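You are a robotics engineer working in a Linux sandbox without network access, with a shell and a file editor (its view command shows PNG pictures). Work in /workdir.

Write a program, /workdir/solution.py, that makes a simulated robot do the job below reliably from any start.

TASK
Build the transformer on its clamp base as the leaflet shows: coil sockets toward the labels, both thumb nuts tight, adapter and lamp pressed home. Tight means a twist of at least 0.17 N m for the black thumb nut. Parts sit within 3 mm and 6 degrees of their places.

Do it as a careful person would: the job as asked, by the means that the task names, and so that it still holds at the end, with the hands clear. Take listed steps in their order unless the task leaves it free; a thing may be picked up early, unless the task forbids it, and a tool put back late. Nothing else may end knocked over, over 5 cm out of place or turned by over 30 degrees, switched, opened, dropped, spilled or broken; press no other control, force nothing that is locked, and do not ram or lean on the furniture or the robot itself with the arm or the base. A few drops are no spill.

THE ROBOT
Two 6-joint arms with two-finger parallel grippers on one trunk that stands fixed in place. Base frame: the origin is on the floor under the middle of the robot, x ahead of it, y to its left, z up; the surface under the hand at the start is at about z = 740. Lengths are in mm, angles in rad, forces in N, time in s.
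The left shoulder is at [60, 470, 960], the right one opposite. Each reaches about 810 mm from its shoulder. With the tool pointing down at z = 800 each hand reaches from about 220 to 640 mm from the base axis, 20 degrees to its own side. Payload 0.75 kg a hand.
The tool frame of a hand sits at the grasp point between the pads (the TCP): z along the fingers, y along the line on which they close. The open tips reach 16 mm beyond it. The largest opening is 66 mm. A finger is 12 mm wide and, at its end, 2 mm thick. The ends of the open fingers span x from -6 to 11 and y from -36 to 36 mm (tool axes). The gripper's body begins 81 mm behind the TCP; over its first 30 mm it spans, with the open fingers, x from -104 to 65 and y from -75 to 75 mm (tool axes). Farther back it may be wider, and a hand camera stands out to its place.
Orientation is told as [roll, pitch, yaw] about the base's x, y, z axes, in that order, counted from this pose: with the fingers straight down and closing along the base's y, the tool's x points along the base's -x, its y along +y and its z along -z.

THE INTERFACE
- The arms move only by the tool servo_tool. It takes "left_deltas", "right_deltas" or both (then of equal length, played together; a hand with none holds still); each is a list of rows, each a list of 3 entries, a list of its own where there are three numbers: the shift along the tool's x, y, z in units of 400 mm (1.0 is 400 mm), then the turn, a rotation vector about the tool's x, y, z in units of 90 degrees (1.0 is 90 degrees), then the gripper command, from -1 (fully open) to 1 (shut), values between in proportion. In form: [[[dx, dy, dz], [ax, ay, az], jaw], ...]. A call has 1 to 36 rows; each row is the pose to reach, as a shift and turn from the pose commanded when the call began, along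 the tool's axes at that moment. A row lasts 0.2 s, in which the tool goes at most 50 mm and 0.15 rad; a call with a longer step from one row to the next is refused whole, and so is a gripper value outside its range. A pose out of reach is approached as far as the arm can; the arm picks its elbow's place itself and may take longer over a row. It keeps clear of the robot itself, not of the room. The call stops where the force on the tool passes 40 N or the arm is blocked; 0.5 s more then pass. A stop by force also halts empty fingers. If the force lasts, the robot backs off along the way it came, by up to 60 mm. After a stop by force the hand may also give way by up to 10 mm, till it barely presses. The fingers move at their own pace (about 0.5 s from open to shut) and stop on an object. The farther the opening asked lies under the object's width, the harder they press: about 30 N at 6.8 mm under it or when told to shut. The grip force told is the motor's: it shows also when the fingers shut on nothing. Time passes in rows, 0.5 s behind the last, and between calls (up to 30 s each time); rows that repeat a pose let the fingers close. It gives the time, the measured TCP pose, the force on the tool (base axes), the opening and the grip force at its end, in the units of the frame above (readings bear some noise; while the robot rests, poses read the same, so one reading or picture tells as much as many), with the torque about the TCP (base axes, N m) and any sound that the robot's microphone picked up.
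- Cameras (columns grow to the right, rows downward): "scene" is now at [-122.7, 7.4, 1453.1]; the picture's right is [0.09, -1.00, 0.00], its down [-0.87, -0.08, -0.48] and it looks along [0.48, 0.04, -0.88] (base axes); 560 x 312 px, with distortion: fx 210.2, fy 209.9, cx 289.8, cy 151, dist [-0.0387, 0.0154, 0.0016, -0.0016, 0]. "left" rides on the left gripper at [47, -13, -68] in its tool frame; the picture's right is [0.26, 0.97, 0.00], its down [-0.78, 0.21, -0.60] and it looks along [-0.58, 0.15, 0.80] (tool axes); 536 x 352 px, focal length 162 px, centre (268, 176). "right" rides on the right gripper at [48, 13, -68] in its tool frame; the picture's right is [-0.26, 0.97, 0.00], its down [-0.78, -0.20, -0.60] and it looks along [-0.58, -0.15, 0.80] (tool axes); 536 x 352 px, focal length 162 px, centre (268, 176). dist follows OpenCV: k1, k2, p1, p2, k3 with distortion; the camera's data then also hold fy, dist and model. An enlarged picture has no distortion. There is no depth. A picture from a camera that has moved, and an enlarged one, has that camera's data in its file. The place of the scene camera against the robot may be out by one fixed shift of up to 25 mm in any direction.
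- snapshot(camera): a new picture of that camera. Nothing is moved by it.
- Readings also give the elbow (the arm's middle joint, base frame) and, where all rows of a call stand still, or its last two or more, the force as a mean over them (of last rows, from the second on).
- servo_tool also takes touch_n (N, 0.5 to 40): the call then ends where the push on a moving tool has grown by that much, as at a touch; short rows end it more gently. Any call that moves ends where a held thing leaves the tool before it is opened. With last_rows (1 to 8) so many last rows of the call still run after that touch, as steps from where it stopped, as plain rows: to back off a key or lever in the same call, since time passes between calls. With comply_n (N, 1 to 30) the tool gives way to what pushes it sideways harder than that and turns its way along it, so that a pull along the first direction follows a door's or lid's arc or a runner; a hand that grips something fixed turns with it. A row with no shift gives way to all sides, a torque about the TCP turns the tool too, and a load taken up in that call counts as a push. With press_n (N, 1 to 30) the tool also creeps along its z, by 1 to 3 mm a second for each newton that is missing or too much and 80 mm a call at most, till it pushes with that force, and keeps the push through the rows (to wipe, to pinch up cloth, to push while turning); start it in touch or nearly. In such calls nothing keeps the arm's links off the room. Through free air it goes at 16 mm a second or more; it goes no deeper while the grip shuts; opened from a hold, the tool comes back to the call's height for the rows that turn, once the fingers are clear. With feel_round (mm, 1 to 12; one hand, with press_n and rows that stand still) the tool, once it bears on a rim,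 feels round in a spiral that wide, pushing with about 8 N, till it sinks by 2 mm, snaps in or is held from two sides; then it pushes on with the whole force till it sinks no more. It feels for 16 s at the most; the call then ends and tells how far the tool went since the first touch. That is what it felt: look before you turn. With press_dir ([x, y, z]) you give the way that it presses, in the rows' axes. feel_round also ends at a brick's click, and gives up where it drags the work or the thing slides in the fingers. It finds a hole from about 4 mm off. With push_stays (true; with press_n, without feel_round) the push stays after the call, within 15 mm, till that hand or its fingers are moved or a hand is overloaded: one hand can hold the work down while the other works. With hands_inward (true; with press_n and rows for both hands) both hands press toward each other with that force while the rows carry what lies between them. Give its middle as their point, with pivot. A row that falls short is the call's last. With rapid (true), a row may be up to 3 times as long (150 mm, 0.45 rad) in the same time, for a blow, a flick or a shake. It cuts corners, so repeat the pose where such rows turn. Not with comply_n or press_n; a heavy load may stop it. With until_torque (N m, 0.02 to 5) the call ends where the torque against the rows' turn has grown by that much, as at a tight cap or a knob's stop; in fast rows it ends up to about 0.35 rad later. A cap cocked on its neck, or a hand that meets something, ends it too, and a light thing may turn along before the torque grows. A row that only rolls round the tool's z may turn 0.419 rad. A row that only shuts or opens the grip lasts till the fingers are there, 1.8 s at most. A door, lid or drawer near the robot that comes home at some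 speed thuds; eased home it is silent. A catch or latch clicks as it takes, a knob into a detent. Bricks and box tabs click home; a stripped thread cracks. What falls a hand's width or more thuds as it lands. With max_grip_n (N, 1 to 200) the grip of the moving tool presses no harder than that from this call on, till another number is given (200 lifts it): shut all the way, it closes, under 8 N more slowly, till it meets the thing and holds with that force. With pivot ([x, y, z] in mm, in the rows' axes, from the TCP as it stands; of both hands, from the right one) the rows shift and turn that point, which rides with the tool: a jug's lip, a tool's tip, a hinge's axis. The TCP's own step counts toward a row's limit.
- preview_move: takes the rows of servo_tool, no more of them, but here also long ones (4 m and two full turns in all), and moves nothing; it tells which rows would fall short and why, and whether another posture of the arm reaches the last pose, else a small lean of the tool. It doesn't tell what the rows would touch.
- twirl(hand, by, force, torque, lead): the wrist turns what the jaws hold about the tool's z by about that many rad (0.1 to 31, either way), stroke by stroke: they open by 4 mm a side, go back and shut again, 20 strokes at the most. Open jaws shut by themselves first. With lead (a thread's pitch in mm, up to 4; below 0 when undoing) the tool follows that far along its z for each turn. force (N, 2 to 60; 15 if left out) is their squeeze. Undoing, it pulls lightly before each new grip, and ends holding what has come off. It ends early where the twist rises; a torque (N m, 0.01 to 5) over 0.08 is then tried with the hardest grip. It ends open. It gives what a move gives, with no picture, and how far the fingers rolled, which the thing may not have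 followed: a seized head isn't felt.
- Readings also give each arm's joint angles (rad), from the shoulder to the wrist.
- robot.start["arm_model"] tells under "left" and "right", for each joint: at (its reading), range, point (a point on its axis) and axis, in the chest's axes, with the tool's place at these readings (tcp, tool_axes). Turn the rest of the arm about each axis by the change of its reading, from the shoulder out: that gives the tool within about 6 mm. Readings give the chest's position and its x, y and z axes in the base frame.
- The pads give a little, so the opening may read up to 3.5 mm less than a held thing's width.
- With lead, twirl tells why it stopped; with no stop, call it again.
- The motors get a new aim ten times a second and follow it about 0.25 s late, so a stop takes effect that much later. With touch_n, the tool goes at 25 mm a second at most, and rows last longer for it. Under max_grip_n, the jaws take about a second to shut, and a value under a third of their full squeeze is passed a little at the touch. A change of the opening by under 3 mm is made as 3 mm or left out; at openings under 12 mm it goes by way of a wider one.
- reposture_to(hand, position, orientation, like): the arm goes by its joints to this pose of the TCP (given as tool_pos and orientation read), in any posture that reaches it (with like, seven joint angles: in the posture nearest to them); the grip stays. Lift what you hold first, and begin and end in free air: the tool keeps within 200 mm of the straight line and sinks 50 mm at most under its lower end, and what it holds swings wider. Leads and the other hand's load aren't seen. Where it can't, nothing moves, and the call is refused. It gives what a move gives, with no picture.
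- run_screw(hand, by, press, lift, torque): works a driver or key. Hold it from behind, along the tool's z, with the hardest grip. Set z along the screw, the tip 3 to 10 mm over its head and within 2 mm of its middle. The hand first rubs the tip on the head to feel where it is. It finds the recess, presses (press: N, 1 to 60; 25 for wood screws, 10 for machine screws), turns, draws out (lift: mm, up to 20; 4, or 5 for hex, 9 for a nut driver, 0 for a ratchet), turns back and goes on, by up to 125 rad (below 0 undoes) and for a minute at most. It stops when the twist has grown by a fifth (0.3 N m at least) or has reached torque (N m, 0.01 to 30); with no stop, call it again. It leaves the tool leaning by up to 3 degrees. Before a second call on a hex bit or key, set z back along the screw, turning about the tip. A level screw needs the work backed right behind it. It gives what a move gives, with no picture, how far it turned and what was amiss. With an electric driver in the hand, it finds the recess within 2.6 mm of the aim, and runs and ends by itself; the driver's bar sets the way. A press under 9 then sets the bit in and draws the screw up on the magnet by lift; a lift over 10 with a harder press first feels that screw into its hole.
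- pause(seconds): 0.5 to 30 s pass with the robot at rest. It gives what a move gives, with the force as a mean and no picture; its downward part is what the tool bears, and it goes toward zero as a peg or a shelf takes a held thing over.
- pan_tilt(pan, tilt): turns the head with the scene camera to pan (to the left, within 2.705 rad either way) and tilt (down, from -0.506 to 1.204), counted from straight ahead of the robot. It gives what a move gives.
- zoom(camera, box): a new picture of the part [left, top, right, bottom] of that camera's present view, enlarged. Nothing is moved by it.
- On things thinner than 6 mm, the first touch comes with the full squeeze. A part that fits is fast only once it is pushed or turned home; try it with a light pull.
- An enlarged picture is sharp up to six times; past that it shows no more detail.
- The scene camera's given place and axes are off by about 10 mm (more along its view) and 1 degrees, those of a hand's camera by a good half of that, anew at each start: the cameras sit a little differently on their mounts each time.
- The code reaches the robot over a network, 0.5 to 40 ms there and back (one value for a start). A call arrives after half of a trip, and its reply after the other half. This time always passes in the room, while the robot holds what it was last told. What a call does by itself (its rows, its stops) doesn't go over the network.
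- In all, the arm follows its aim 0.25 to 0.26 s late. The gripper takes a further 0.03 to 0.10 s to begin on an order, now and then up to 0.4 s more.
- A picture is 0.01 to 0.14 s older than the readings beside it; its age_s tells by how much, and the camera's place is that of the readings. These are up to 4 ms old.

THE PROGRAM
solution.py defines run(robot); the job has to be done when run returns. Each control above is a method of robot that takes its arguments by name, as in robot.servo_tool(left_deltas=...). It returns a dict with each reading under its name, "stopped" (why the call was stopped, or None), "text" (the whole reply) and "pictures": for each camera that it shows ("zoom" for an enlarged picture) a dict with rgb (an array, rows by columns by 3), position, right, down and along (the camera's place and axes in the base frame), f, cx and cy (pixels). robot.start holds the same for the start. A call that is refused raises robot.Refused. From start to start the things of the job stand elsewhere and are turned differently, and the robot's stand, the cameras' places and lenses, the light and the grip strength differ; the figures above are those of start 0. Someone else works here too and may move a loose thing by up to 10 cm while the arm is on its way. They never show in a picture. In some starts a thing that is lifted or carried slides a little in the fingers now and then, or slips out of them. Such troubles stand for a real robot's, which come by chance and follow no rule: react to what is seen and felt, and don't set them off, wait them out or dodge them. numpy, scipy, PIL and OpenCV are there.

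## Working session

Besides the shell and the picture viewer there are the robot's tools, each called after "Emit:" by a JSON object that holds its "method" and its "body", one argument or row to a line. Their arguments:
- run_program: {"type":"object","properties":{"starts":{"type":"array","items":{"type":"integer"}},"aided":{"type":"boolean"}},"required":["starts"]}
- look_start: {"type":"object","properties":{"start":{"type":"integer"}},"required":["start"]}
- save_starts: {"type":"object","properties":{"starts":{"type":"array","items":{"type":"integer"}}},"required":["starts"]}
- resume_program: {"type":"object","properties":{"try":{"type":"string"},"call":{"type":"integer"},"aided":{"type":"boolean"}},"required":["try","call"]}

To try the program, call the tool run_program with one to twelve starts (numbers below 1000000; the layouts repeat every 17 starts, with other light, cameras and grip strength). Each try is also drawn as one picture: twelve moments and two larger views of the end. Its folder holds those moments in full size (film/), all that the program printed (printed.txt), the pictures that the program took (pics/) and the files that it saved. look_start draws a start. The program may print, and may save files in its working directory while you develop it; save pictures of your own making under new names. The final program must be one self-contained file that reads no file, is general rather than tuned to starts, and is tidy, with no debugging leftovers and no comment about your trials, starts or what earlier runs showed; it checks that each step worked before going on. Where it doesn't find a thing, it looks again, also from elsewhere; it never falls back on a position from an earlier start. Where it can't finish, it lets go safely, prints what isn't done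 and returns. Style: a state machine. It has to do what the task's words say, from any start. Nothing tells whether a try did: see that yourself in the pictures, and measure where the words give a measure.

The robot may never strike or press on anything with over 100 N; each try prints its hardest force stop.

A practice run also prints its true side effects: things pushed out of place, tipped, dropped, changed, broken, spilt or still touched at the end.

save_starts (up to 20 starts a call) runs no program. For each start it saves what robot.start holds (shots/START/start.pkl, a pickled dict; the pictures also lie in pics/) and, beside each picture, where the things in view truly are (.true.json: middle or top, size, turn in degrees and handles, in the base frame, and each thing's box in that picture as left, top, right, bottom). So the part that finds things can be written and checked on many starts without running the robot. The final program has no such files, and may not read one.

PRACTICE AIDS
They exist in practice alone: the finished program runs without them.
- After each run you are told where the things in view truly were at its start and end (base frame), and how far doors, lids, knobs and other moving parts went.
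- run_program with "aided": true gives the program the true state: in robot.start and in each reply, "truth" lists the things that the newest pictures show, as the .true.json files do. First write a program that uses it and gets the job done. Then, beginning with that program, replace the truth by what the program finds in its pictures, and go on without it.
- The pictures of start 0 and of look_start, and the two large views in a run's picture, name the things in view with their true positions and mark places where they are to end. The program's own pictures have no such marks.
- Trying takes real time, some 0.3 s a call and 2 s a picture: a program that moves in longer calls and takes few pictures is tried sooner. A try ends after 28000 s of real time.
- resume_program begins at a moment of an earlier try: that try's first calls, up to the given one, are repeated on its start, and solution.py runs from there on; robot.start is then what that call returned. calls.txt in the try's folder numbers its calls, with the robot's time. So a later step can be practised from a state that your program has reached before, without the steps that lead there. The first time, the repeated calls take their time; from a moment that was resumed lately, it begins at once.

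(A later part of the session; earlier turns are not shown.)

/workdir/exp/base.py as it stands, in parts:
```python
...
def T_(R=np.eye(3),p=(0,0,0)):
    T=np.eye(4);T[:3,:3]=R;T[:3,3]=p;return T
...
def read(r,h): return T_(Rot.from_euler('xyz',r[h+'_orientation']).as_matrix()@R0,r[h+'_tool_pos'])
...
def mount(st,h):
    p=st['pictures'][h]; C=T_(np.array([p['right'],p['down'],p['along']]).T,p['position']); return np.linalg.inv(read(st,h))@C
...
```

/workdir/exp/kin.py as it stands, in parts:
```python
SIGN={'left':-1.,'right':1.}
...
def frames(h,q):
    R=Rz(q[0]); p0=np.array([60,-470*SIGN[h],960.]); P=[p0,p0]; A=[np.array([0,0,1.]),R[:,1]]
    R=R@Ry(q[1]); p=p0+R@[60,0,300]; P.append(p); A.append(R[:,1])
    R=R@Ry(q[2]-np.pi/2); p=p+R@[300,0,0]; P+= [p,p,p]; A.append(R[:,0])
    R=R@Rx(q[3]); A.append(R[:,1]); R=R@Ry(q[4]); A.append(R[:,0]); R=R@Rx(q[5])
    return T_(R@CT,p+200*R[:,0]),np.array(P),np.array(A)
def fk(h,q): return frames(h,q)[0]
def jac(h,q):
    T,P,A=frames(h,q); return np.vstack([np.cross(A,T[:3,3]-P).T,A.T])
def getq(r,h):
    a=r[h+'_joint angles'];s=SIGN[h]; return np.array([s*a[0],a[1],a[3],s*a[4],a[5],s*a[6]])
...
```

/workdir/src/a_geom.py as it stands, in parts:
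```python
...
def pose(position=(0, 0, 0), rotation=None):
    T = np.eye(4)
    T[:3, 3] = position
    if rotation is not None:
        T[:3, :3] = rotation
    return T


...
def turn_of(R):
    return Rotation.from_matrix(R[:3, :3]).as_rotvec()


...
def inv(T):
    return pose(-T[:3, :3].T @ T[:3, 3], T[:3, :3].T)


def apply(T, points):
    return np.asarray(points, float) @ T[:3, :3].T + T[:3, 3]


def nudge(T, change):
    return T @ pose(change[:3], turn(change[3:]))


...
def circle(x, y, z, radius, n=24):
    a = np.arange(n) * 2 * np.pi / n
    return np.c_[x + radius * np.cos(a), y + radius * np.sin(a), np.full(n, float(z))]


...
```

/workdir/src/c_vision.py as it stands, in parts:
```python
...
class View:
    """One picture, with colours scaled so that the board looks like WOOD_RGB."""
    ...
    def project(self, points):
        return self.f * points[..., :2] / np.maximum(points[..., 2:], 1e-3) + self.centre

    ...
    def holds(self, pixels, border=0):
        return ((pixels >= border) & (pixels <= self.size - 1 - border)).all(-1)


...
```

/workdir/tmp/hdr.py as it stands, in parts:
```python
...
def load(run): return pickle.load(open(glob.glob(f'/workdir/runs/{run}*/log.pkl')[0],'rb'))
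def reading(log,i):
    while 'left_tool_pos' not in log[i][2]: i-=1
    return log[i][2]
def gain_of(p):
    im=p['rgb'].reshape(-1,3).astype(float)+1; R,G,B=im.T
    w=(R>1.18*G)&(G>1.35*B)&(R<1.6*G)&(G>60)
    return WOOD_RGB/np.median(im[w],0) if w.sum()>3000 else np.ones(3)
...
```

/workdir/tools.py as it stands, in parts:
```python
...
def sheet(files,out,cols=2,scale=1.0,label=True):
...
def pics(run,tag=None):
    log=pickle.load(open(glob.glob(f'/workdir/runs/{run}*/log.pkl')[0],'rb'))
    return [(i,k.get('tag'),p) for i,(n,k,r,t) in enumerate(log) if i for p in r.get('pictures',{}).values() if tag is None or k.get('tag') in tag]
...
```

```bash
cd /workdir && python -c "import matplotlib; print(matplotlib.__version__)"; python - <<'E'
import pickle,numpy as np
exec(open('exp/base.py').read()); exec(open('exp/kin.py').read())
np.set_printoptions(precision=1,suppress=True,linewidth=200)
D=pickle.load(open('runs/009_start0/d.pkl','rb'))
for i,(tag,h,t,qc,q,F,st) in enumerate(D):
    if h=='left' and tag!='press': print(tag,t,round((qc[0]-D[0][3][0])*1000),(qc-q)*1000,F[:3])
for i,(tag,h,t,qc,q,F,st) in enumerate(D):
    if h=='left' and tag=='press': print(round(fk(h,qc)[2,3],1),fk(h,q)[:3,3],(qc-q)*1000,F[:3])
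E
```

```text
tri 2.3 0 [ 0.5  7.8 10.9 13.5 -9.  -6.4] [ 0.8 -1.9  4.9]
tri 3.0 6 [ 2.2  6.1  9.4  9.7 -1.8 -1.4] [-2.   1.   2.3]
tri 3.7 12 [4.6 8.2 9.9 5.5 4.4 3. ] [ 1.3 -1.   2.6]
tri 4.5 18 [ 3.8 10.6  7.   6.1  4.4  4.5] [ 1.1 -0.7  2.4]
tri 5.2 24 [ 3.  10.1  5.6  6.8  3.9  4.8] [-1.7 -0.8  1.3]
tri 6.0 30 [ 2.2 11.8  6.9  9.   1.7  5.4] [ 1.  -1.1  3. ]
tri 6.7 26 [-2.3  6.3  1.9  6.3 -2.  -6.4] [-0.4  0.4  2. ]
tri 7.4 22 [-4.9  1.2 -1.5  4.9 -6.7 -8.7] [-3.4  1.8 -0.1]
tri 8.1 18 [-3.6 -3.1 -4.3  3.1 -8.3 -6.8] [-3.   2.1 -0.9]
tri 8.9 14 [-5.  -5.3 -9.4  5.8 -0.8 -9. ] [-1.8  1.6 -2.6]
tri 9.6 10 [-4.2 -9.5 -9.3  5.3 -4.7 -9. ] [-2.6  3.1 -2.5]
tri 10.3 6 [ -2.9 -14.3  -7.6   2.1  -5.   -7. ] [-2.3  1.8 -4.2]
tri 11.1 2 [ -4.6 -17.4  -8.8   5.7  -1.  -10.7] [ 1.5  0.1 -3.5]
tri 11.8 -2 [ -5.9 -22.  -10.7   7.7  -3.  -14. ] [ 1.1 -0.1 -4.6]
tri 12.5 -6 [ -2.9 -25.1  -6.2   2.5  -6.6   1.6] [ 1.   0.  -5.4]
tri 13.3 -10 [ -5.3 -23.8  -7.3   3.2  -7.5  -6.8] [ 1.8 -1.  -4.6]
tri 14.0 -14 [ -2.4 -25.1  -5.5   2.   -7.3  -3.4] [ 1.8 -1.5 -5.4]
tri 14.7 -18 [ -2.8 -26.4  -3.7   1.9  -6.2  -4.8] [ 0.3 -0.4 -6.9]
tri 15.4 -22 [ -0.8 -25.2  -3.3   1.8  -7.3  -1.4] [ 3.2 -1.2 -4.6]
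tri 16.2 -26 [ -4.1 -27.2  -1.5   5.4  -9.2  -5.8] [ 1.1  0.6 -5. ]
tri 16.9 -30 [ -0.4 -25.8  -4.9   2.3  -9.2  -0.4] [ 0.4 -0.7 -5.1]
tri 17.6 -26 [  2.7 -20.8   0.7   8.1  -3.    2. ] [ 0.  -1.  -5.5]
tri 18.4 -22 [  4.1 -16.7   4.1   7.6  -2.9   4.5] [ 3.3 -3.2 -2.9]
tri 19.1 -18 [  4.  -12.1   6.5   5.4  -0.9   8.5] [ 7.3 -6.2  0.5]
tri 19.9 -14 [ 4.1 -8.3  4.6  4.2  4.   1.4] [ 6.  -5.4  0.9]
tri 20.6 -10 [ 0.5 -3.1  5.1 10.2 -0.2 -4.2] [ 2.7 -1.3 -0.2]
tri 21.3 -6 [ 0.3  0.6  5.5 12.1  2.8 -1.3] [ 3. -3.  1.]
tri 22.0 -2 [3.  4.4 5.3 6.6 2.7 2.1] [ 2.3 -2.2  2.2]
tri 22.8 2 [ 3.7  9.   5.8  8.3 -0.5  2.9] [-3.3  0.4  1.7]
tri 23.5 6 [ 1.8 12.1  6.3 11.9  2.8  1.4] [ 0.1 -2.2  2.7]
tri 24.2 10 [ 5.  12.   5.9  4.5  0.   5.9] [-0.4 -0.4  2.4]
tri 25.0 14 [ 4.5 13.3  5.9  5.1  3.   6.6] [ 0.9 -1.8  3.1]
tri 25.7 18 [ 3.9 13.1  6.1  7.3 -0.3  4.4] [ 1.1 -0.7  2.9]
tri 26.4 22 [ 1.7 13.5  3.2  9.8  3.5 -2.9] [-0.5 -0.3  2.9]
tri 27.2 26 [ 1.9 12.6  6.2  9.5  3.9 -0.3] [ 1.1 -1.7  3. ]
tri 27.9 30 [ 3.5 13.   5.7  7.3 -0.5  3.7] [ 0.2 -1.5  2.8]
creep 28.9 30 [ 3.5 11.7  6.9  6.6 -3.3  4.9] [-0.4 -0.1  3. ]
creep 29.9 30 [ 2.8 11.2  6.9  6.6 -2.7  4.3] [-1.7  0.2  2.4]
creep 31.5 30 [ 2.2 10.6  6.7  8.  -3.4  2.9] [-0.6 -0.5  2.8]
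creep 34.0 30 [ 2.5 10.   5.3  7.3 -4.1  2.8] [-1.9  0.   2.2]
creep 38.5 30 [ 2.2  9.5  3.2  5.8 -3.5  3.9] [-1.5  0.5  1.4]
creep 47.0 30 [ 0.9  7.7  3.   7.4 -5.2  2.7] [-2.2  1.2  1.5]
step 48.2 -40 [ -4.8 -22.9  -8.1   1.3 -12.2  -5. ] [ 0.9  0.1 -4.7]
creep 49.2 -40 [ -2.7 -21.5  -8.7   0.5  -6.8  -3.1] [ 2.8 -0.3 -3.7]
creep 50.2 -40 [ -3.4 -21.1  -7.6   2.9  -6.9  -5.4] [ 2.4 -1.8 -3.5]
creep 51.7 -40 [ -2.9 -21.6  -4.3   2.2  -9.   -4.9] [ 2.9 -1.4 -3.2]
creep 54.3 -40 [ -3.  -20.1  -3.3   3.1  -8.3  -4.2] [ 4.3 -2.2 -3.2]
creep 58.8 -40 [ -2.2 -17.7  -3.    2.2  -6.6  -4.5] [ 4.2 -2.1 -1.8]
step 59.9 40 [ 1.7 14.7 10.5 14.8 -1.6 -2.3] [ 1.4 -1.6  2.4]
creep 60.9 40 [ 1.4 12.6 10.2 13.9 -2.  -1.8] [ 0.1 -0.1  3.2]
creep 62.0 40 [ 1.5 11.6 10.9 13.4 -4.2 -2.5] [-0.5 -0.6  2.1]
creep 63.5 40 [ 0.6 12.7  7.7 13.2 -2.  -2.9] [ 0.9 -1.4  2.4]
creep 66.0 40 [ 0.9 12.2  5.9 11.6 -1.8 -1.4] [0.9 0.3 3.3]
775.0 [482.4 416.1 781.5] [  4.6  13.5   5.4  20.3  -9.2 -11.7] [2.4 0.1 5.5]
772.0 [482.3 415.8 777.8] [  5.2  11.7   5.6  21.2  -8.6 -12.8] [1.5 0.2 5.1]
769.0 [482.1 416.  775. ] [  4.8  13.1   3.7  21.3  -7.  -13.4] [-0.2  0.1  4.3]
766.0 [482.  415.9 771.7] [  5.6  12.3   4.1  19.2  -7.8 -10.8] [ 0.1 -0.2  5.1]
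763.0 [482.1 415.9 768.6] [  5.6  11.9   4.3  19.6  -7.6 -11.2] [0.9 0.3 5.2]
760.0 [482.  416.1 765.5] [  5.1  12.    3.6  20.2  -7.  -12.3] [ 0.5 -0.1  4.5]
757.0 [482.  416.1 762.7] [  5.1  12.6   3.4  20.7  -7.4 -12.9] [ 0.  -0.3  5.2]
754.0 [481.7 416.2 759.5] [  4.9  12.8   2.   21.   -6.1 -13.3] [0.  0.1 4.6]
751.0 [481.2 416.2 757.5] [  5.5  16.1   1.3  20.  -10.9 -11.9] [-5.1  1.2 11.5]
748.0 [481.4 416.3 757.4] [  5.6  23.9   0.8  19.1 -17.4  -8.4] [-6.9  1.7 17.6]
745.0 [481.6 416.4 757.2] [  5.   31.4   0.9  22.9 -24.8 -14.6] [-12.4   1.2  24.8]
742.0 [481.9 416.4 757.1] [  5.2  39.8  -1.8  22.2 -26.6 -14.1] [-16.8   2.4  29.3]
739.0 [482.5 416.4 757.7] [  4.4  49.3  -2.1  28.  -33.4 -14.8] [-2.3  1.2  8.2]Traceback (most recent call last):
  File "<string>", line 1, in <module>
    import matplotlib; print(matplotlib.__version__)
    ^^^^^^^^^^^^^^^^^
ModuleNotFoundError: No module named 'matplotlib'
```

```bash
cd /workdir && python - <<'E'
import pickle,numpy as np,glob
exec(open('exp/base.py').read()); exec(open('exp/kin.py').read())
np.set_printoptions(precision=2,suppress=True,linewidth=200)
log=pickle.load(open('runs/005_start0/log.pkl','rb'))
rs=[r for n,k,r,t in log[20:60] if 'right_tool_pos' in r]
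for key,s in (('right_tool_pos',1),('right_orientation',1000),('right_joint angles',1000),('right_elbow',1),('right_ft_force',1),('right_wrist_torque',1),('right_gripper_width',1)):
    A=np.array([r[key] for r in rs])*s; print(key,np.diff(A,axis=0).std(0)/2**.5)
# consistency
for run in ('007_start7','007_start3'):
  log=pickle.load(open(f'runs/{run}/log.pkl','rb'))
  for h in SIGN:
    E=[];W=[];Q=[];EL=[]
    for n,k,r,t in log:
        if h+'_tool_pos' in r:
            q=getq(r,h); T,P,A=frames(h,q); M=read(r,h); E.append(M[:3,:3].T@(M[:3,3]-T[:3,3])); W.append(Rot.from_matrix(M[:3,:3].T@T[:3,:3]).as_rotvec()*1000); EL.append(r[h+'_elbow']-P[2])
    print(h,np.mean(E,0),np.std(E,0),np.mean(W,0),np.std(W,0),np.mean(EL,0),np.std(EL,0))
  # camera told vs tool
  for h in SIGN:
    Ms=[]
    for i,(n,k,r,t) in enumerate(log):
        if n=='zoom' and k['camera']==h and log[i-1][0] in('pause',):
            p=r['pictures']['zoom']; C=T_(np.array([p['right'],p['down'],p['along']]).T,p['position']); M=np.linalg.inv(read(log[i-1][2],h))@C
            Ms.append(np.r_[M[:3,3],Rot.from_matrix(M[:3,:3]@mount(log[0][2],h)[:3,:3].T).as_rotvec()*1000])
    print('cam',h,np.mean(Ms,0),np.std(Ms,0))
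print(log[0][2]['arm_model']['right'])
E
```

```text
right_tool_pos [0.06 0.02 0.04]
right_orientation [0.23 0.32 0.  ]
right_joint angles [0.23 0.39 0.   0.32 0.23 0.23 0.  ]
right_elbow [0.1  0.1  0.01]
right_ft_force [0.67 0.54 0.56]
right_wrist_torque [0.03 0.03 0.02]
right_gripper_width 0.0
left [ 0.22 -0.   -0.29] [0.24 0.32 0.3 ] [-0.27  1.12  0.61] [0.93 1.03 0.87] [-0.34  0.26  0.06] [0.34 0.31 0.24]
right [ 0.09 -0.16 -0.35] [0.35 0.32 0.4 ] [-0.04  0.73 -0.89] [1.1  1.03 1.02] [-0.24 -0.17  0.13] [0.33 0.33 0.3 ]
cam left [ 47.41 -13.33 -67.94   0.88  -0.99  -0.07] [1.01 0.7  0.3  1.13 0.86 0.72]
cam right [ 47.52  12.84 -68.03   0.09   0.2   -0.37] [0.32 0.18 0.11 0.98 0.71 0.79]
left [ 0.16  0.24 -0.31] [0.33 0.3  0.36] [0.18 0.38 0.77] [0.77 1.05 0.94] [-0.25  0.27  0.06] [0.35 0.33 0.3 ]
right [ 0.07 -0.12 -0.32] [0.25 0.29 0.32] [ 0.33  0.89 -0.95] [0.88 0.88 1.02] [-0.3  -0.17  0.09] [0.36 0.32 0.3 ]
cam left [ 46.83 -12.44 -67.38   0.79   0.56   0.23] [1.14 1.16 0.4  0.86 0.61 0.49]
cam right [ 47.67  12.64 -68.29  -0.64   0.84   0.1 ] [0.22 0.28 0.15 0.86 0.74 0.52]
{'at': [0.60388, 0.01274, 0.0, 1.77291, -0.00052, 1.36502, 0.60249], 'range': [[-3.05433, 3.05433], [-1.81514, 1.22173], [0.0, 0.0], [0.03491, 3.10669], [-3.05433, 3.05433], [-1.8326, 2.19911], [-3.05433, 3.05433]], 'point': [[60.0, -470.0, -48.1], [60.0, -470.0, 0.0], [60.0, -470.0, 0.0], [112.2, -434.0, 299.2], [273.0, -323.0, 256.6], [353.4, -267.5, 235.2], [352.7, -268.1, 130.5]], 'axis': [[0.0, 0.0, 1.0], [-0.5679, 0.8231, 0.0], [0.0, 0.0, 0.0], [-0.5679, 0.8231, 0.0], [0.8042, 0.5548, -0.2133], [-0.568, 0.823, -0.0004], [-0.0072, -0.0055, -1.0]], 'slides': [False, False, False, False, False, False, False], 'tcp': [352.1, -268.7, 35.5], 'tool_axes': [[-1.0, -0.0007, 0.0065], [-0.0007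, 1.0, -0.0055], [-0.0065, -0.0055, -1.0]]}
```

```bash
cd /workdir && rm -f tmp/a.png; cat tmp/an7.py tmp/an8.py; python -c "
from tools import *
ims=[np.clip(p['rgb'][...,::-1].astype(float)**0.7*5.3,0,255).astype(np.uint8) for i,t,p in pics('007_start10',['fing'])]
sheet(ims,'tmp/a.png',3,1.0)"
```

```text
exec(open('tmp/hdr.py').read())
from scipy.optimize import least_squares
ns={}; exec(open('exp/base.py').read()+open('exp/kin.py').read(),ns)
fk,getq,ikn,frames=ns['fk'],ns['getq'],ns['ikn'],ns['frames']
D=pickle.load(open('tmp/cal.pkl','rb'))
groups={}
for m in D: groups.setdefault((m['run'],m['cam']),[]).append(m)
def grav(h,q):
    T,P,A=frames(h,q); z=T[:3,2]; W=P[3]; E=P[2]; S=P[0]
    ms=[(0.8,S+.6*(E-S),1),(0.32,E+.35*(W-E),2),(0.41,E+.85*(W-E),3),(0.12,W+45*z,4),(0.42+.17,W+100*z-10*T[:3,0],5)]
    return np.array([sum(np.cross(c-P[j],[0,0,-9.81*m])@A[j] for m,c,k in ms if k>=j) for j in range(6)])/1000
for key,ms in groups.items():
    h=key[1]; Ms=[inv(read(m['r'],h))@m['told'] for m in ms]
    M=nudge(Ms[0],np.median([change_between(Ms[0],x) for x in Ms],0))
    for m in ms:
        m['M']=M; m['q']=ikn(h,m['told']@inv(M),getq(m['r'],h)); m['true']=m['Tw']@inv(m['T']); m['g']=grav(h,m['q'])
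    print(key,M[:3,3],np.std([change_between(M,x) for x in Ms],0)*[1,1,1,57,57,57],np.abs([m['q']-getq(m['r'],h) for m in ms]).mean(0)*1000)
pickle.dump(groups,open('tmp/cal2.pkl','wb'))
def res(x,ms,h,mode):
    out=[]
    for m in ms:
        dq=x[:6]/100+x[18:24]/100*m['g']+x[24:30]/100*np.tanh(m['g']/0.05)
        T=nudge(np.eye(4),x[12:18]*[1,1,1,.01,.01,.01])@fk(h,m['q']+dq); Mm=nudge(m['M'],x[6:12]*[1,1,1,.01,.01,.01])
        Tt=m['true']@inv(Mm); out.append(np.r_[Tt[:3,3]-T[:3,3],turn_of(Tt[:3,:3]@T[:3,:3].T)*200])
    return np.r_[np.ravel(out),x/mode]
e=1e-3
for nm,mode in (('off+mount',np.r_[[4]*6,5,5,5,1,1,1,[e]*18]),('+grav',np.r_[[4]*6,5,5,5,1,1,1,[e]*6,[3]*6,[e]*6]),('+back',np.r_[[4]*6,5,5,5,1,1,1,[e]*6,[3]*6,[1]*6]),('+root',np.r_[[4]*6,5,5,5,1,1,1,[5]*3,1,1,1,[3]*6,[1]*6])):
    print(nm)
    for key,ms in groups.items():
        s=least_squares(res,np.zeros(30),args=(ms,key[1],mode),x_scale=mode,max_nfev=6); r=s.fun[:-30].reshape(-1,6)
        print(key[0][4:],key[1][0],'rms',r.std(0),'off',s.x[:6],'mnt',s.x[6:12],*(['c',s.x[18:24]] if nm!='off+mount' else []),*(['b',s.x[24:]] if nm in('+back',) else []))
exec(open('tmp/hdr.py').read())
from scipy.optimize import least_squares
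ns={}; exec(open('exp/base.py').read()+open('exp/kin.py').read(),ns)
fk,getq,ikn,frames=ns['fk'],ns['getq'],ns['ikn'],ns['frames']
D=pickle.load(open('tmp/cal.pkl','rb'))
groups={}
for m in D: groups.setdefault((m['run'],m['cam']),[]).append(m)
def grav(h,q):
    T,P,A=frames(h,q); z=T[:3,2]; W=P[3]; E=P[2]; S=P[0]
    ms=[(0.8,S+.6*(E-S),1),(0.32,E+.35*(W-E),2),(0.41,E+.85*(W-E),3),(0.12,W+45*z,4),(0.42+.17,W+100*z-10*T[:3,0],5)]
    return np.array([sum(np.cross(c-P[j],[0,0,-9.81*m])@A[j] for m,c,k in ms if k>=j) for j in range(6)])/1000
for key,ms in groups.items():
    h=key[1]; Ms=[inv(read(m['r'],h))@m['told'] for m in ms]
    M=nudge(Ms[0],np.median([change_between(Ms[0],x) for x in Ms],0))
    for m in ms:
        m['M']=M; m['q']=ikn(h,m['told']@inv(M),getq(m['r'],h)); m['true']=m['Tw']@inv(m['T']); m['g']=grav(h,m['q'])
    if 0: print(key,M[:3,3],np.std([change_between(M,x) for x in Ms],0)*[1,1,1,57,57,57],np.abs([m['q']-getq(m['r'],h) for m in ms]).mean(0)*1000)
pickle.dump(groups,open('tmp/cal2.pkl','wb'))
def res(x,ms,h,mode):
    out=[]
    for m in ms:
        dq=x[:6]/100+x[18:24]/100*m['g']+x[24:30]/100*np.tanh(m['g']/0.05)
        T=nudge(np.eye(4),x[12:18]*[1,1,1,.01,.01,.01])@fk(h,m['q']+dq); Mm=nudge(m['M'],x[6:12]*[1,1,1,.01,.01,.01])
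        Tt=m['true']@inv(Mm); out.append(np.r_[Tt[:3,3]-T[:3,3],turn_of(Tt[:3,:3]@T[:3,:3].T)*200])
    return np.r_[np.ravel(out),x/mode]
e=1e-3

base=np.r_[[4]*6,5,5,5,1,1,1,[e]*18]; grv=base.copy(); grv[18:24]=3; root=base.copy(); root[12:18]=[5,5,5,1,1,1]
for src in ('tool','joints'):
  for key,ms in groups.items():
    h=key[1]
    for m in ms:
        m['q']=ikn(h,read(m['r'],h),getq(m['r'],h)) if src=='tool' else getq(m['r'],h)
  for nm,mode in (('off+mount',base),('+grav',grv),('+root',root)):
    print(src,nm)
    for key,ms in groups.items():
        s=least_squares(res,np.zeros(30),args=(ms,key[1],mode),x_scale=mode,max_nfev=6); r=s.fun[:-30].reshape(-1,6)
        if src=='tool' or nm=='off+mount': print(key[0][4:],key[1][0],'rms',r.std(0),*(['c',s.x[18:24]] if nm=='+grav' else ['root',s.x[12:18]] if nm=='+root' else [s.x[:12]]))
for key,ms in groups.items():
    h=key[1]; print(key,np.mean([change_between(fk(h,getq(m['r'],h)),read(m['r'],h)) for m in ms],0)*[1,1,1,200,200,200],np.std([change_between(fk(h,getq(m['r'],h)),read(m['r'],h)) for m in ms],0)*[1,1,1,200,200,200])
for h in ('left','right'):
    Ms=[]
    for s in range(17):
        st=pickle.load(open(f'shots/{s}/start.pkl','rb')); Ms.append(inv(read(st,h))@View(st['pictures'][h]).told)
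    print(np.mean(Ms,0).round(4).tolist(),np.std(Ms,0)[:3,3])
```

View /workdir/tmp/a.png

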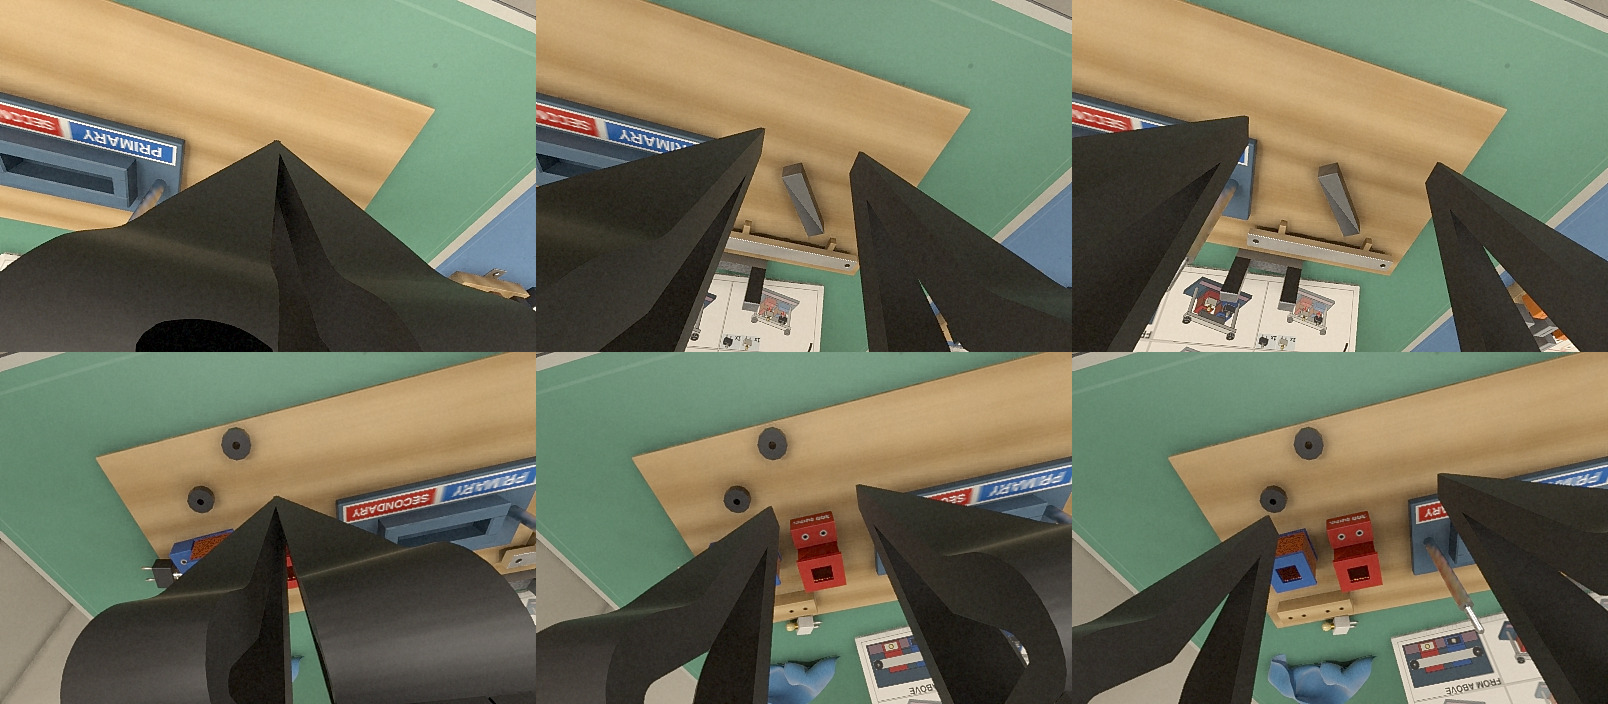

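```bash
cd /workdir && rm -f tmp/a.png; cat > tmp/an10.py <<'E'
exec(open('tmp/hdr.py').read())
from scipy.optimize import least_squares
from scipy import ndimage as ni
ns={}; exec(open('exp/base.py').read()+open('exp/kin.py').read(),ns)
fk,getq,ikn,frames=ns['fk'],ns['getq'],ns['ikn'],ns['frames']
MOUNT={'left':[[0.2561,-0.7758,-0.5767,47.4],[0.9667,0.2054,0.153,-12.5],[0,-0.5966,0.8025,-68]],'right':[[-0.256,-0.7758,-0.5766,47.3],[0.9667,-0.2055,-0.1527,12.5],[0,-0.5965,0.8026,-67.8]]}
MOUNT={h:pose(np.array(M)[:,3],Rotation.from_matrix(np.array(M)[:,:3]).as_matrix()) for h,M in MOUNT.items()}
groups=pickle.load(open('tmp/cal2.pkl','rb')); G=[]
for (run,h),ms in groups.items():
    for m in ms: m['q']=ikn(h,read(m['r'],h),getq(m['r'],h))
    def res(x):
        out=[]
        for m in ms:
            T=nudge(np.eye(4),x[12:18]*[1,1,1,.01,.01,.01])@fk(h,m['q']+x[:6]/100); Tt=m['true']@inv(nudge(MOUNT[h],x[6:12]*[1,1,1,.01,.01,.01]))
            out.append(np.r_[Tt[:3,3]-T[:3,3],turn_of(Tt[:3,:3]@T[:3,:3].T)*200]/0.5)
        return np.r_[np.ravel(out),x/np.r_[[3]*6,5,5,5,1,1,1,3,3,3,.5,.5,.5]]
    s=least_squares(res,np.zeros(18),max_nfev=6); C=np.linalg.inv(s.jac.T@s.jac)[6:12,6:12]
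    print(run,h,s.x[6:12],np.sqrt(np.diag(C)))
    log=load(run); ims=[]
    for i,t,p in pics(run,['fing']):
        if log[i][1]['camera']!=h: continue
        w=reading(log,i)[h+'_gripper_width']
        if w<10: continue
        v=View(p,gain_of(p)); up=cv2.resize(v.rgb,None,fx=3,fy=3,interpolation=cv2.INTER_CUBIC); mk_=up.max(2)<62
        mk_=cv2.morphologyEx(mk_.astype(np.uint8),cv2.MORPH_OPEN,np.ones((3,3)))>0
        sdf=(ni.distance_transform_edt(~mk_)-ni.distance_transform_edt(mk_))/3
        ims.append((v,w,ni.gaussian_filter(sdf,1),log[i][1]['box'],p))
    G.append((h,s.x[6:12],np.linalg.cholesky(np.linalg.inv(C)).T,ims))
def pts(P,w,s):
    xa,xb,y0,t,zt,xi,yi,xo,yo=P; u=np.linspace(.08,1,14)[:,None]; e=np.linspace(.2,.8,5)[:,None]
    A,B,B2=np.array([xa,y0,zt]),np.array([xb,y0,zt]),np.array([xb,y0+t,zt])
    X=np.vstack([A+e*(B-A),B+[0,t/2,0],A+u*([xi,yi,-20]-A),B2+u*([xo,yo,-20]-B2)]); X[:,1]=s*(X[:,1]+w/2); return X
P0=np.array([-3,8,0,2,16,-15,3,20,16.])
def res(x,show=False):
    out=[];pr=[(x[:9]-P0)/10]; pic=[]
    for k,(h,m0,L,ims) in enumerate(G):
        m=x[9+6*k:15+6*k]; pr.append(L@(m-m0)); Mi=inv(nudge(MOUNT[h],m*[1,1,1,.01,.01,.01]))
        for v,w,sdf,_,p in ims:
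            px=v.project(apply(Mi,np.vstack([pts(x[:9],w,s) for s in(-1,1)])))
            out.append(ni.map_coordinates(sdf,((px+.5)*3-.5).T[::-1],order=1,mode='nearest')*v.holds(px,2)/1.0)
            if show:
                im=cv2.resize(np.clip(v.rgb[...,::-1]**.7*5.3,0,255).astype(np.uint8),None,fx=2,fy=2)
                for a in ((px+.5)*2).astype(int): cv2.circle(im,tuple(a),1,(0,0,255),-1)
                pic.append(im[150:600,200:900])
    if show: sheet(pic,'tmp/a.png',3,0.8)
    return np.concatenate(out+pr)
x=np.r_[P0,np.concatenate([g[1] for g in G])]
for sc in (6,2,1):
    s=least_squares(res,x,loss='cauchy' if sc<6 else 'soft_l1',f_scale=sc,max_nfev=25); x=s.x; print(x[:9],np.median(np.abs(s.fun)))
for k,g in enumerate(G): print(g[0],x[9+6*k:15+6*k],x[9+6*k:15+6*k]-g[1])
res(x,True); print([(i[1],i[4]['cx'],i[4]['cy'],i[4]['f']) for i in G[0][3]])
E
python tmp/an10.py
```

```text
007_start7 left [-2.19 -1.72 -4.28 -0.24 -0.36 -0.25] [0.51 0.3  0.39 0.06 0.57 0.76]
007_start7 right [ 1.46 -0.09 -8.17  0.01  0.05  0.56] [0.54 0.3  0.34 0.08 0.57 0.76]
007_start10 left [ 0.79 -5.12  9.28 -0.52  0.14 -0.14] [0.49 0.24 0.31 0.09 0.57 0.76]
007_start10 right [-5.99 -0.18 -1.32 -0.2   0.77  0.09] [0.49 0.3  0.4  0.06 0.57 0.76]
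007_start3 left [-1.83  1.48 -0.31  0.21 -1.48 -1.01] [0.47 0.27 0.35 0.05 0.56 0.76]
007_start3 right [-0.31  5.28 -5.07  1.02 -0.15 -0.04] [0.47 0.23 0.31 0.06 0.56 0.76]
[ -2.04   7.95   0.36   1.34  16.77 -15.2    3.91  16.67  15.13] 0.4759014759542197
[ -1.83   8.1    0.33   1.29  16.41 -14.61   3.7   15.78  17.24] 0.300585518232474
[ -1.73   8.15   0.33   1.32  16.4  -14.69   3.76  15.76  17.36] 0.27882034799345273
left [-1.14 -1.72 -4.22 -0.24 -1.38  1.12] [ 1.05 -0.    0.06  0.01 -1.02  1.37]
right [ 1.28  0.29 -8.85  0.01  0.19  0.38] [-0.18  0.38 -0.68 -0.    0.14 -0.18]
left [ 0.73 -4.89  8.7  -0.52  0.17 -0.18] [-0.07  0.23 -0.58 -0.    0.02 -0.04]
right [-5.87 -0.08 -1.8  -0.2   0.58  0.35] [ 0.12  0.11 -0.48 -0.   -0.19  0.26]
left [-2.    1.38 -0.18  0.21 -1.4  -1.11] [-0.17 -0.09  0.13 -0.    0.08 -0.1 ]
right [-0.91  5.03 -4.51  1.02  0.28 -0.62] [-0.6  -0.25  0.56  0.    0.43 -0.58]
[(33.0, 264.0, 176.6, 243.4), (66.0, 263.1, 177.0, 243.3)]
```

View /workdir/tmp/a.png

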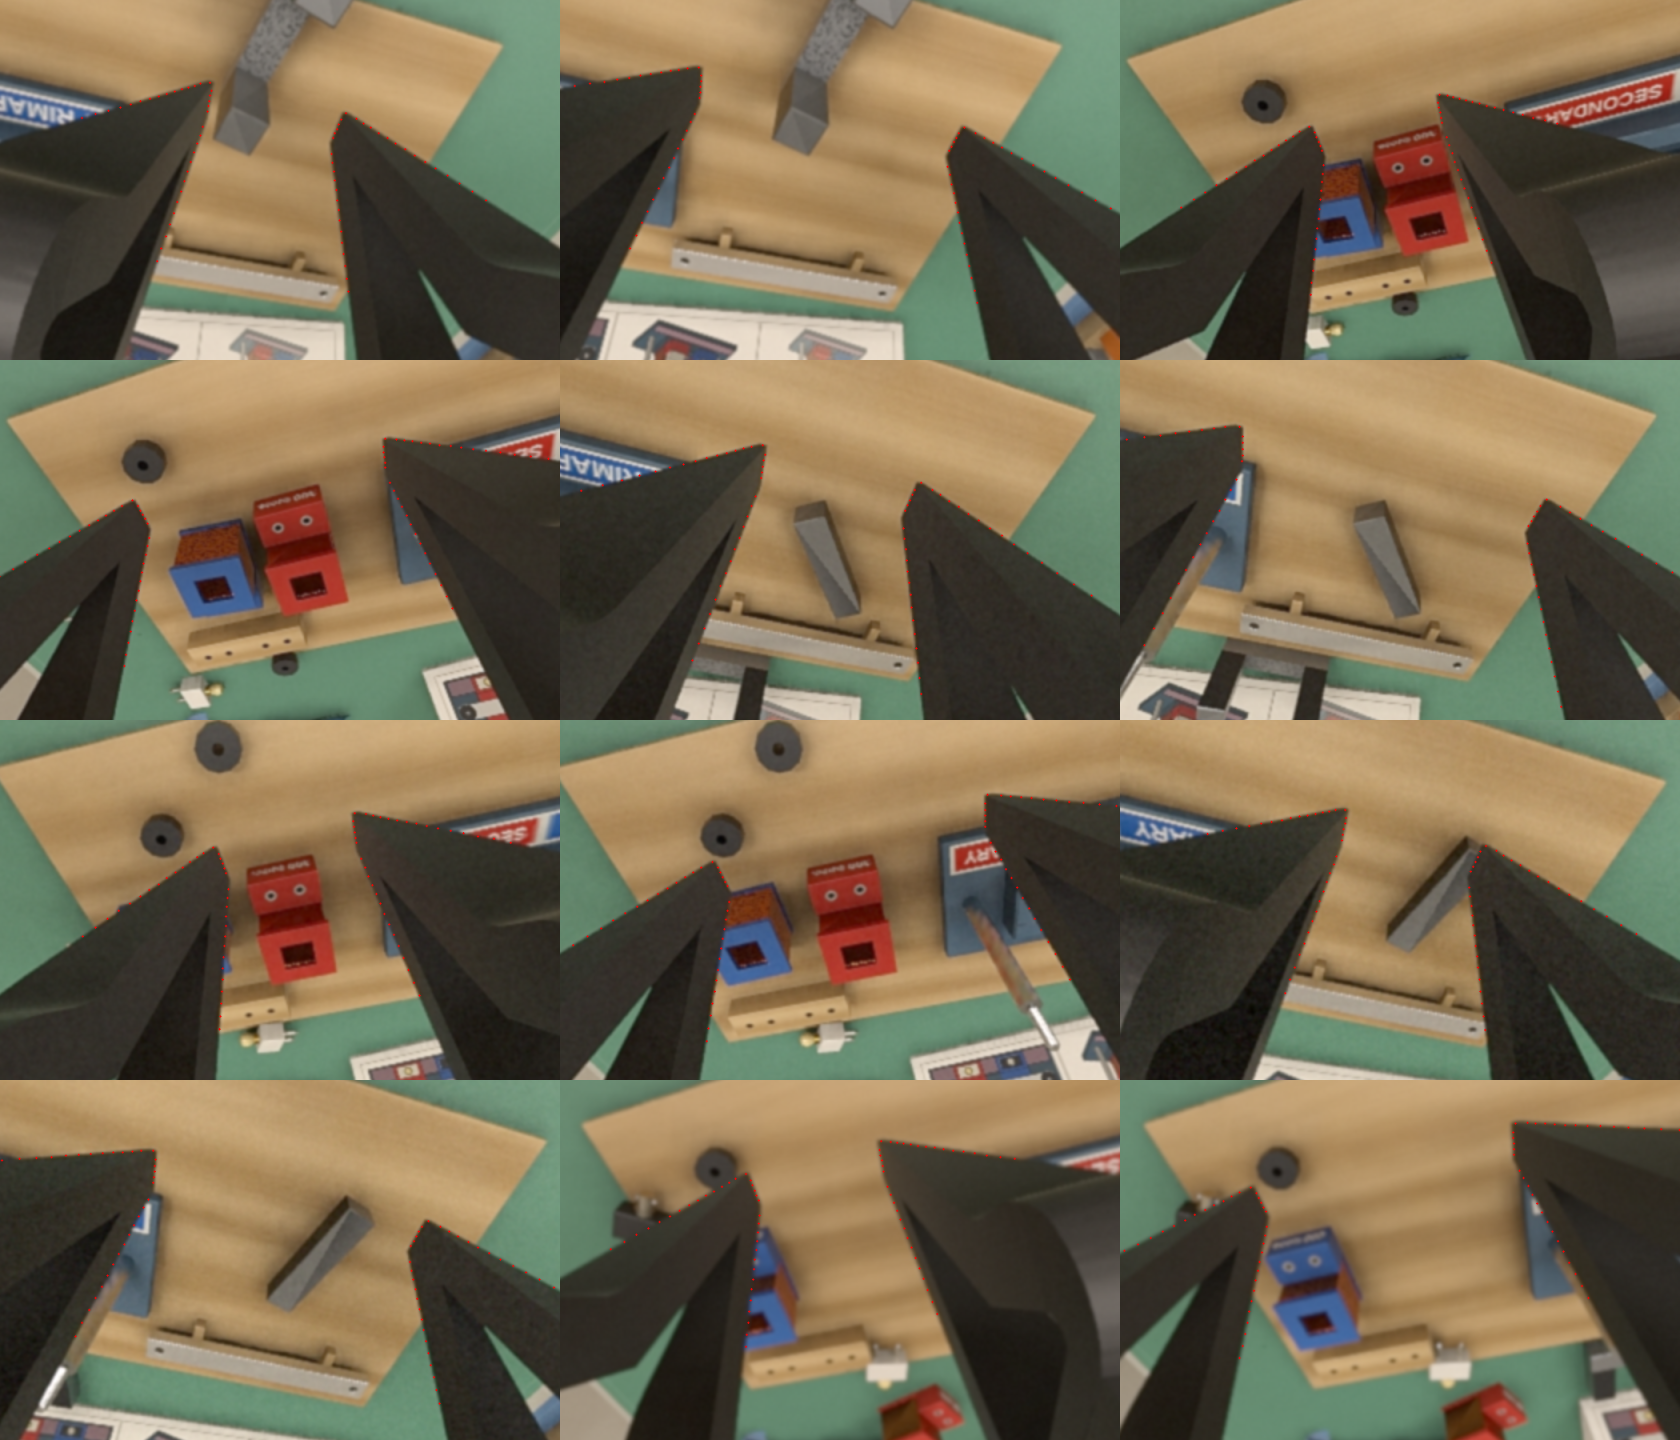

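```bash
cd /workdir && tail -32 runs/005_start0/printed.txt | cut -c1-420
python - <<'E'
import pickle,numpy as np
for s in range(17):
    st=pickle.load(open(f'/workdir/shots/{s}/start.pkl','rb')); print(s,st['left_tool_pos'],st['left_orientation'],st['right_tool_pos'],st['right_orientation'],st['pictures']['scene']['position'],st['head pan, tilt'])
E
```

```text
p 59.9 [ -0.4  -0.2 -11.2] [ 0.016  0.019 -0.003] [0.672, 0.288, 0.0, 1.424, 0.0, 1.454, 0.668] [-0.4, -0.8, -5.9] [-0.22, -0.22, 0.01]
p 61.4 [ -0.3  -0.3 -10.8] [ 0.016  0.017 -0.004] [0.672, 0.286, 0.0, 1.424, 0.0, 1.456, 0.668] [-0.3, -0.7, -5.8] [-0.21, -0.2, 0.01]
p 62.9 [ 0.  -0.5 -9.9] [ 0.014  0.017 -0.004] [0.672, 0.286, 0.0, 1.422, 0.0, 1.456, 0.668] [0.8, -1.2, -4.4] [-0.16, -0.17, -0.02]
p 64.4 [ 0.1 -0.5 -9.4] [ 0.014  0.016 -0.004] [0.672, 0.286, 0.0, 1.422, 0.0, 1.456, 0.668] [1.0, -2.2, -4.3] [-0.12, -0.19, -0.02]
rep 65.5 [-0.6  0.5 -0.6] [ 0.004  0.003 -0.002] [0.672, 0.354, 0.0, 1.632, 0.0, 1.161, 0.668] [1.8, -0.8, 4.9] [0.12, 0.19, 0.02]
clock: 65.5
left_tool_pos: [399.4, 200.5, 899.4]
left_orientation: [0.004, 0.003, -0.002]
left_ft_force: [1.8, -0.8, 4.9]
left_wrist_torque: [0.12, 0.19, 0.02]
left_gripper_width: 66.0
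left_finger_force: 0.0
left_joint angles: [0.672, 0.354, 0.0, 1.632, 0.0, 1.161, 0.668]
left_elbow: [184.9, 369.9, 1221.0]
right_tool_pos: [259.4, -350.4, 1028.8]
right_orientation: [0.007, 0.0, 0.002]
right_ft_force: [2.1, 1.5, 0.8]
right_wrist_torque: [-0.04, 0.02, 0.0]
right_gripper_width: 66.0
right_finger_force: 0.0
right_joint angles: [0.534, -0.415, 0.0, 2.086, 0.007, 1.468, 0.532]
right_elbow: [3.1, -504.1, 1259.0]
chest position: [-0.0, 0.1, 960.1]
chest axes: [[1.0, 0.0, 0.0], [0.0, 1.0, 0.0], [0.0, 0.0, 1.0]]
head pan, tilt: [0.087, 1.068]
p 67.0 [-0.7  0.7 -1.5] [ 0.004  0.003 -0.002] [0.672, 0.356, 0.0, 1.635, 0.0, 1.157, 0.668] [1.7, -0.6, 4.7] [0.2, 0.2, 0.0]
p 68.5 [-0.9  0.9 -2. ] [ 0.005  0.003 -0.002] [0.672, 0.356, 0.0, 1.635, 0.0, 1.155, 0.668] [1.2, 0.6, 4.9] [0.17, 0.2, 0.02]
p 70.1 [-1.3  1.1 -2.5] [ 0.005  0.005 -0.002] [0.672, 0.356, 0.0, 1.637, 0.0, 1.155, 0.668] [-0.1, 0.1, 3.0] [0.17, 0.22, 0.02]
p 71.6 [-1.4  1.2 -2.9] [ 0.005  0.005 -0.002] [0.672, 0.356, 0.0, 1.637, 0.0, 1.155, 0.668] [-0.3, -0.4, 3.9] [0.14, 0.2, 0.0]
rep 72.3 [-3.3  1.3 -3.3] [ 0.007  0.007 -0.002] [0.672, 0.358, 0.0, 1.637, 0.0, 1.155, 0.668] [-5.6, 3.7, 1.7] [0.03, 0.1, 0.04]
left hand would fall short: row 1 (row 1: the arm is stretched; short by 112.0 mm and 0.0 rad; no clear posture reaches the last pose from here)
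[('start', 0), ('servo_tool', 1.08), ('servo_tool', 0.8), ('pause', 0.46), ('pause', 0.44), ('pause', 0.89), ('pause', 0.46), ('pause', 0.49), ('pause', 0.45), ('pause', 1.85), ('pause', 1.72), ('pause', 1.42), ('servo_tool', 0.65), ('servo_tool', 0.55), ('servo_tool', 0.57), ('servo_tool', 0.52), ('servo_tool', 0.4), ('pause', 1.02), ('servo_tool', 0.6), ('servo_tool', 0.41), ('servo_tool', 0.38), ('servo_tool', 0.4
0 [364.3, 206.4, 1046.0] [0.009, 0.007, -0.002] [335.3, -113.1, 1025.8] [-0.011, 0.009, 0.002] [-122.7    7.4 1453.1] [0.087, 1.068]
1 [346.3, 70.5, 967.9] [0.012, 0.01, -0.002] [376.8, -248.9, 1016.2] [-0.005, 0.009, 0.0] [-110.3   20.7 1466.9] [0.209, 0.918]
2 [346.1, 76.4, 1031.5] [0.012, 0.009, -0.002] [369.5, -196.0, 1032.1] [-0.009, 0.01, 0.002] [-100.1  -24.3 1480.6] [-0.223, 0.785]
3 [397.2, 130.3, 968.3] [0.01, 0.01, -0.002] [352.1, -268.8, 995.6] [-0.005, 0.007, 0.0] [-121.5   12.6 1454.7] [0.147, 1.049]
4 [314.5, 164.2, 1083.9] [0.007, 0.005, 0.0] [378.6, -177.2, 992.7] [-0.008, 0.007, 0.002] [-103.8    0.  1472. ] [0.0, 0.867]
5 [447.5, 376.9, 1015.9] [0.002, 0.011, 0.0] [341.4, -93.7, 1028.1] [-0.011, 0.007, 0.002] [-117.2   24.8 1460.8] [0.271, 0.981]
6 [311.6, 167.7, 1070.2] [0.007, 0.007, 0.0] [343.4, -84.2, 969.0] [-0.009, 0.007, 0.0] [-122.   -19.1 1455.2] [-0.222, 1.044]
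7 [260.2, 128.0, 1093.1] [0.01, 0.007, -0.002] [276.5, -87.2, 1089.5] [-0.01, 0.005, 0.0] [-126.6   23.7 1452.4] [0.286, 1.077]
8 [446.5, 294.8, 1014.0] [0.005, 0.011, 0.002] [337.3, -106.0, 1042.1] [-0.007, 0.007, 0.002] [-124.4   15.6 1452.6] [0.187, 1.073]
9 [271.5, 103.0, 1072.8] [0.011, 0.007, 0.0] [316.2, -161.0, 1038.7] [-0.008, 0.005, 0.002] [-117.6   31.3 1462.4] [0.337, 0.963]
10 [421.5, 310.1, 1017.6] [0.005, 0.009, -0.002] [343.0, -89.0, 969.4] [-0.009, 0.005, 0.002] [ -96.   -21.3 1485.9] [-0.19, 0.738]
11 [317.4, 158.3, 1036.6] [0.009, 0.005, 0.0] [281.8, -67.8, 1065.4] [-0.009, 0.007, 0.0] [ -98.7  -10.  1479.4] [-0.093, 0.798]
12 [317.0, 159.2, 1086.8] [0.007, 0.006, 0.0] [278.6, -80.8, 1066.1] [-0.013, 0.007, 0.002] [-101.1   20.3 1478. ] [0.19, 0.81]
13 [323.9, 144.0, 1017.7] [0.01, 0.007, 0.0] [276.3, -87.7, 1083.5] [-0.01, 0.005, 0.0] [-122.3   14.8 1454.2] [0.175, 1.054]
14 [352.8, 28.3, 967.0] [0.014, 0.009, -0.002] [424.3, -267.8, 1016.8] [-0.005, 0.011, 0.002] [-108.2   12.2 1467.6] [0.124, 0.911]
15 [265.3, 118.3, 1087.1] [0.011, 0.005, 0.0] [278.3, -81.4, 1075.3] [-0.01, 0.007, 0.0] [ -93.    -7.7 1488. ] [-0.068, 0.721]
16 [277.5, 83.6, 1083.2] [0.009, 0.005, 0.0] [303.7, -182.4, 1080.9] [-0.009, 0.007, 0.002] [ -95.9  -22.  1486.2] [-0.195, 0.737]
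```

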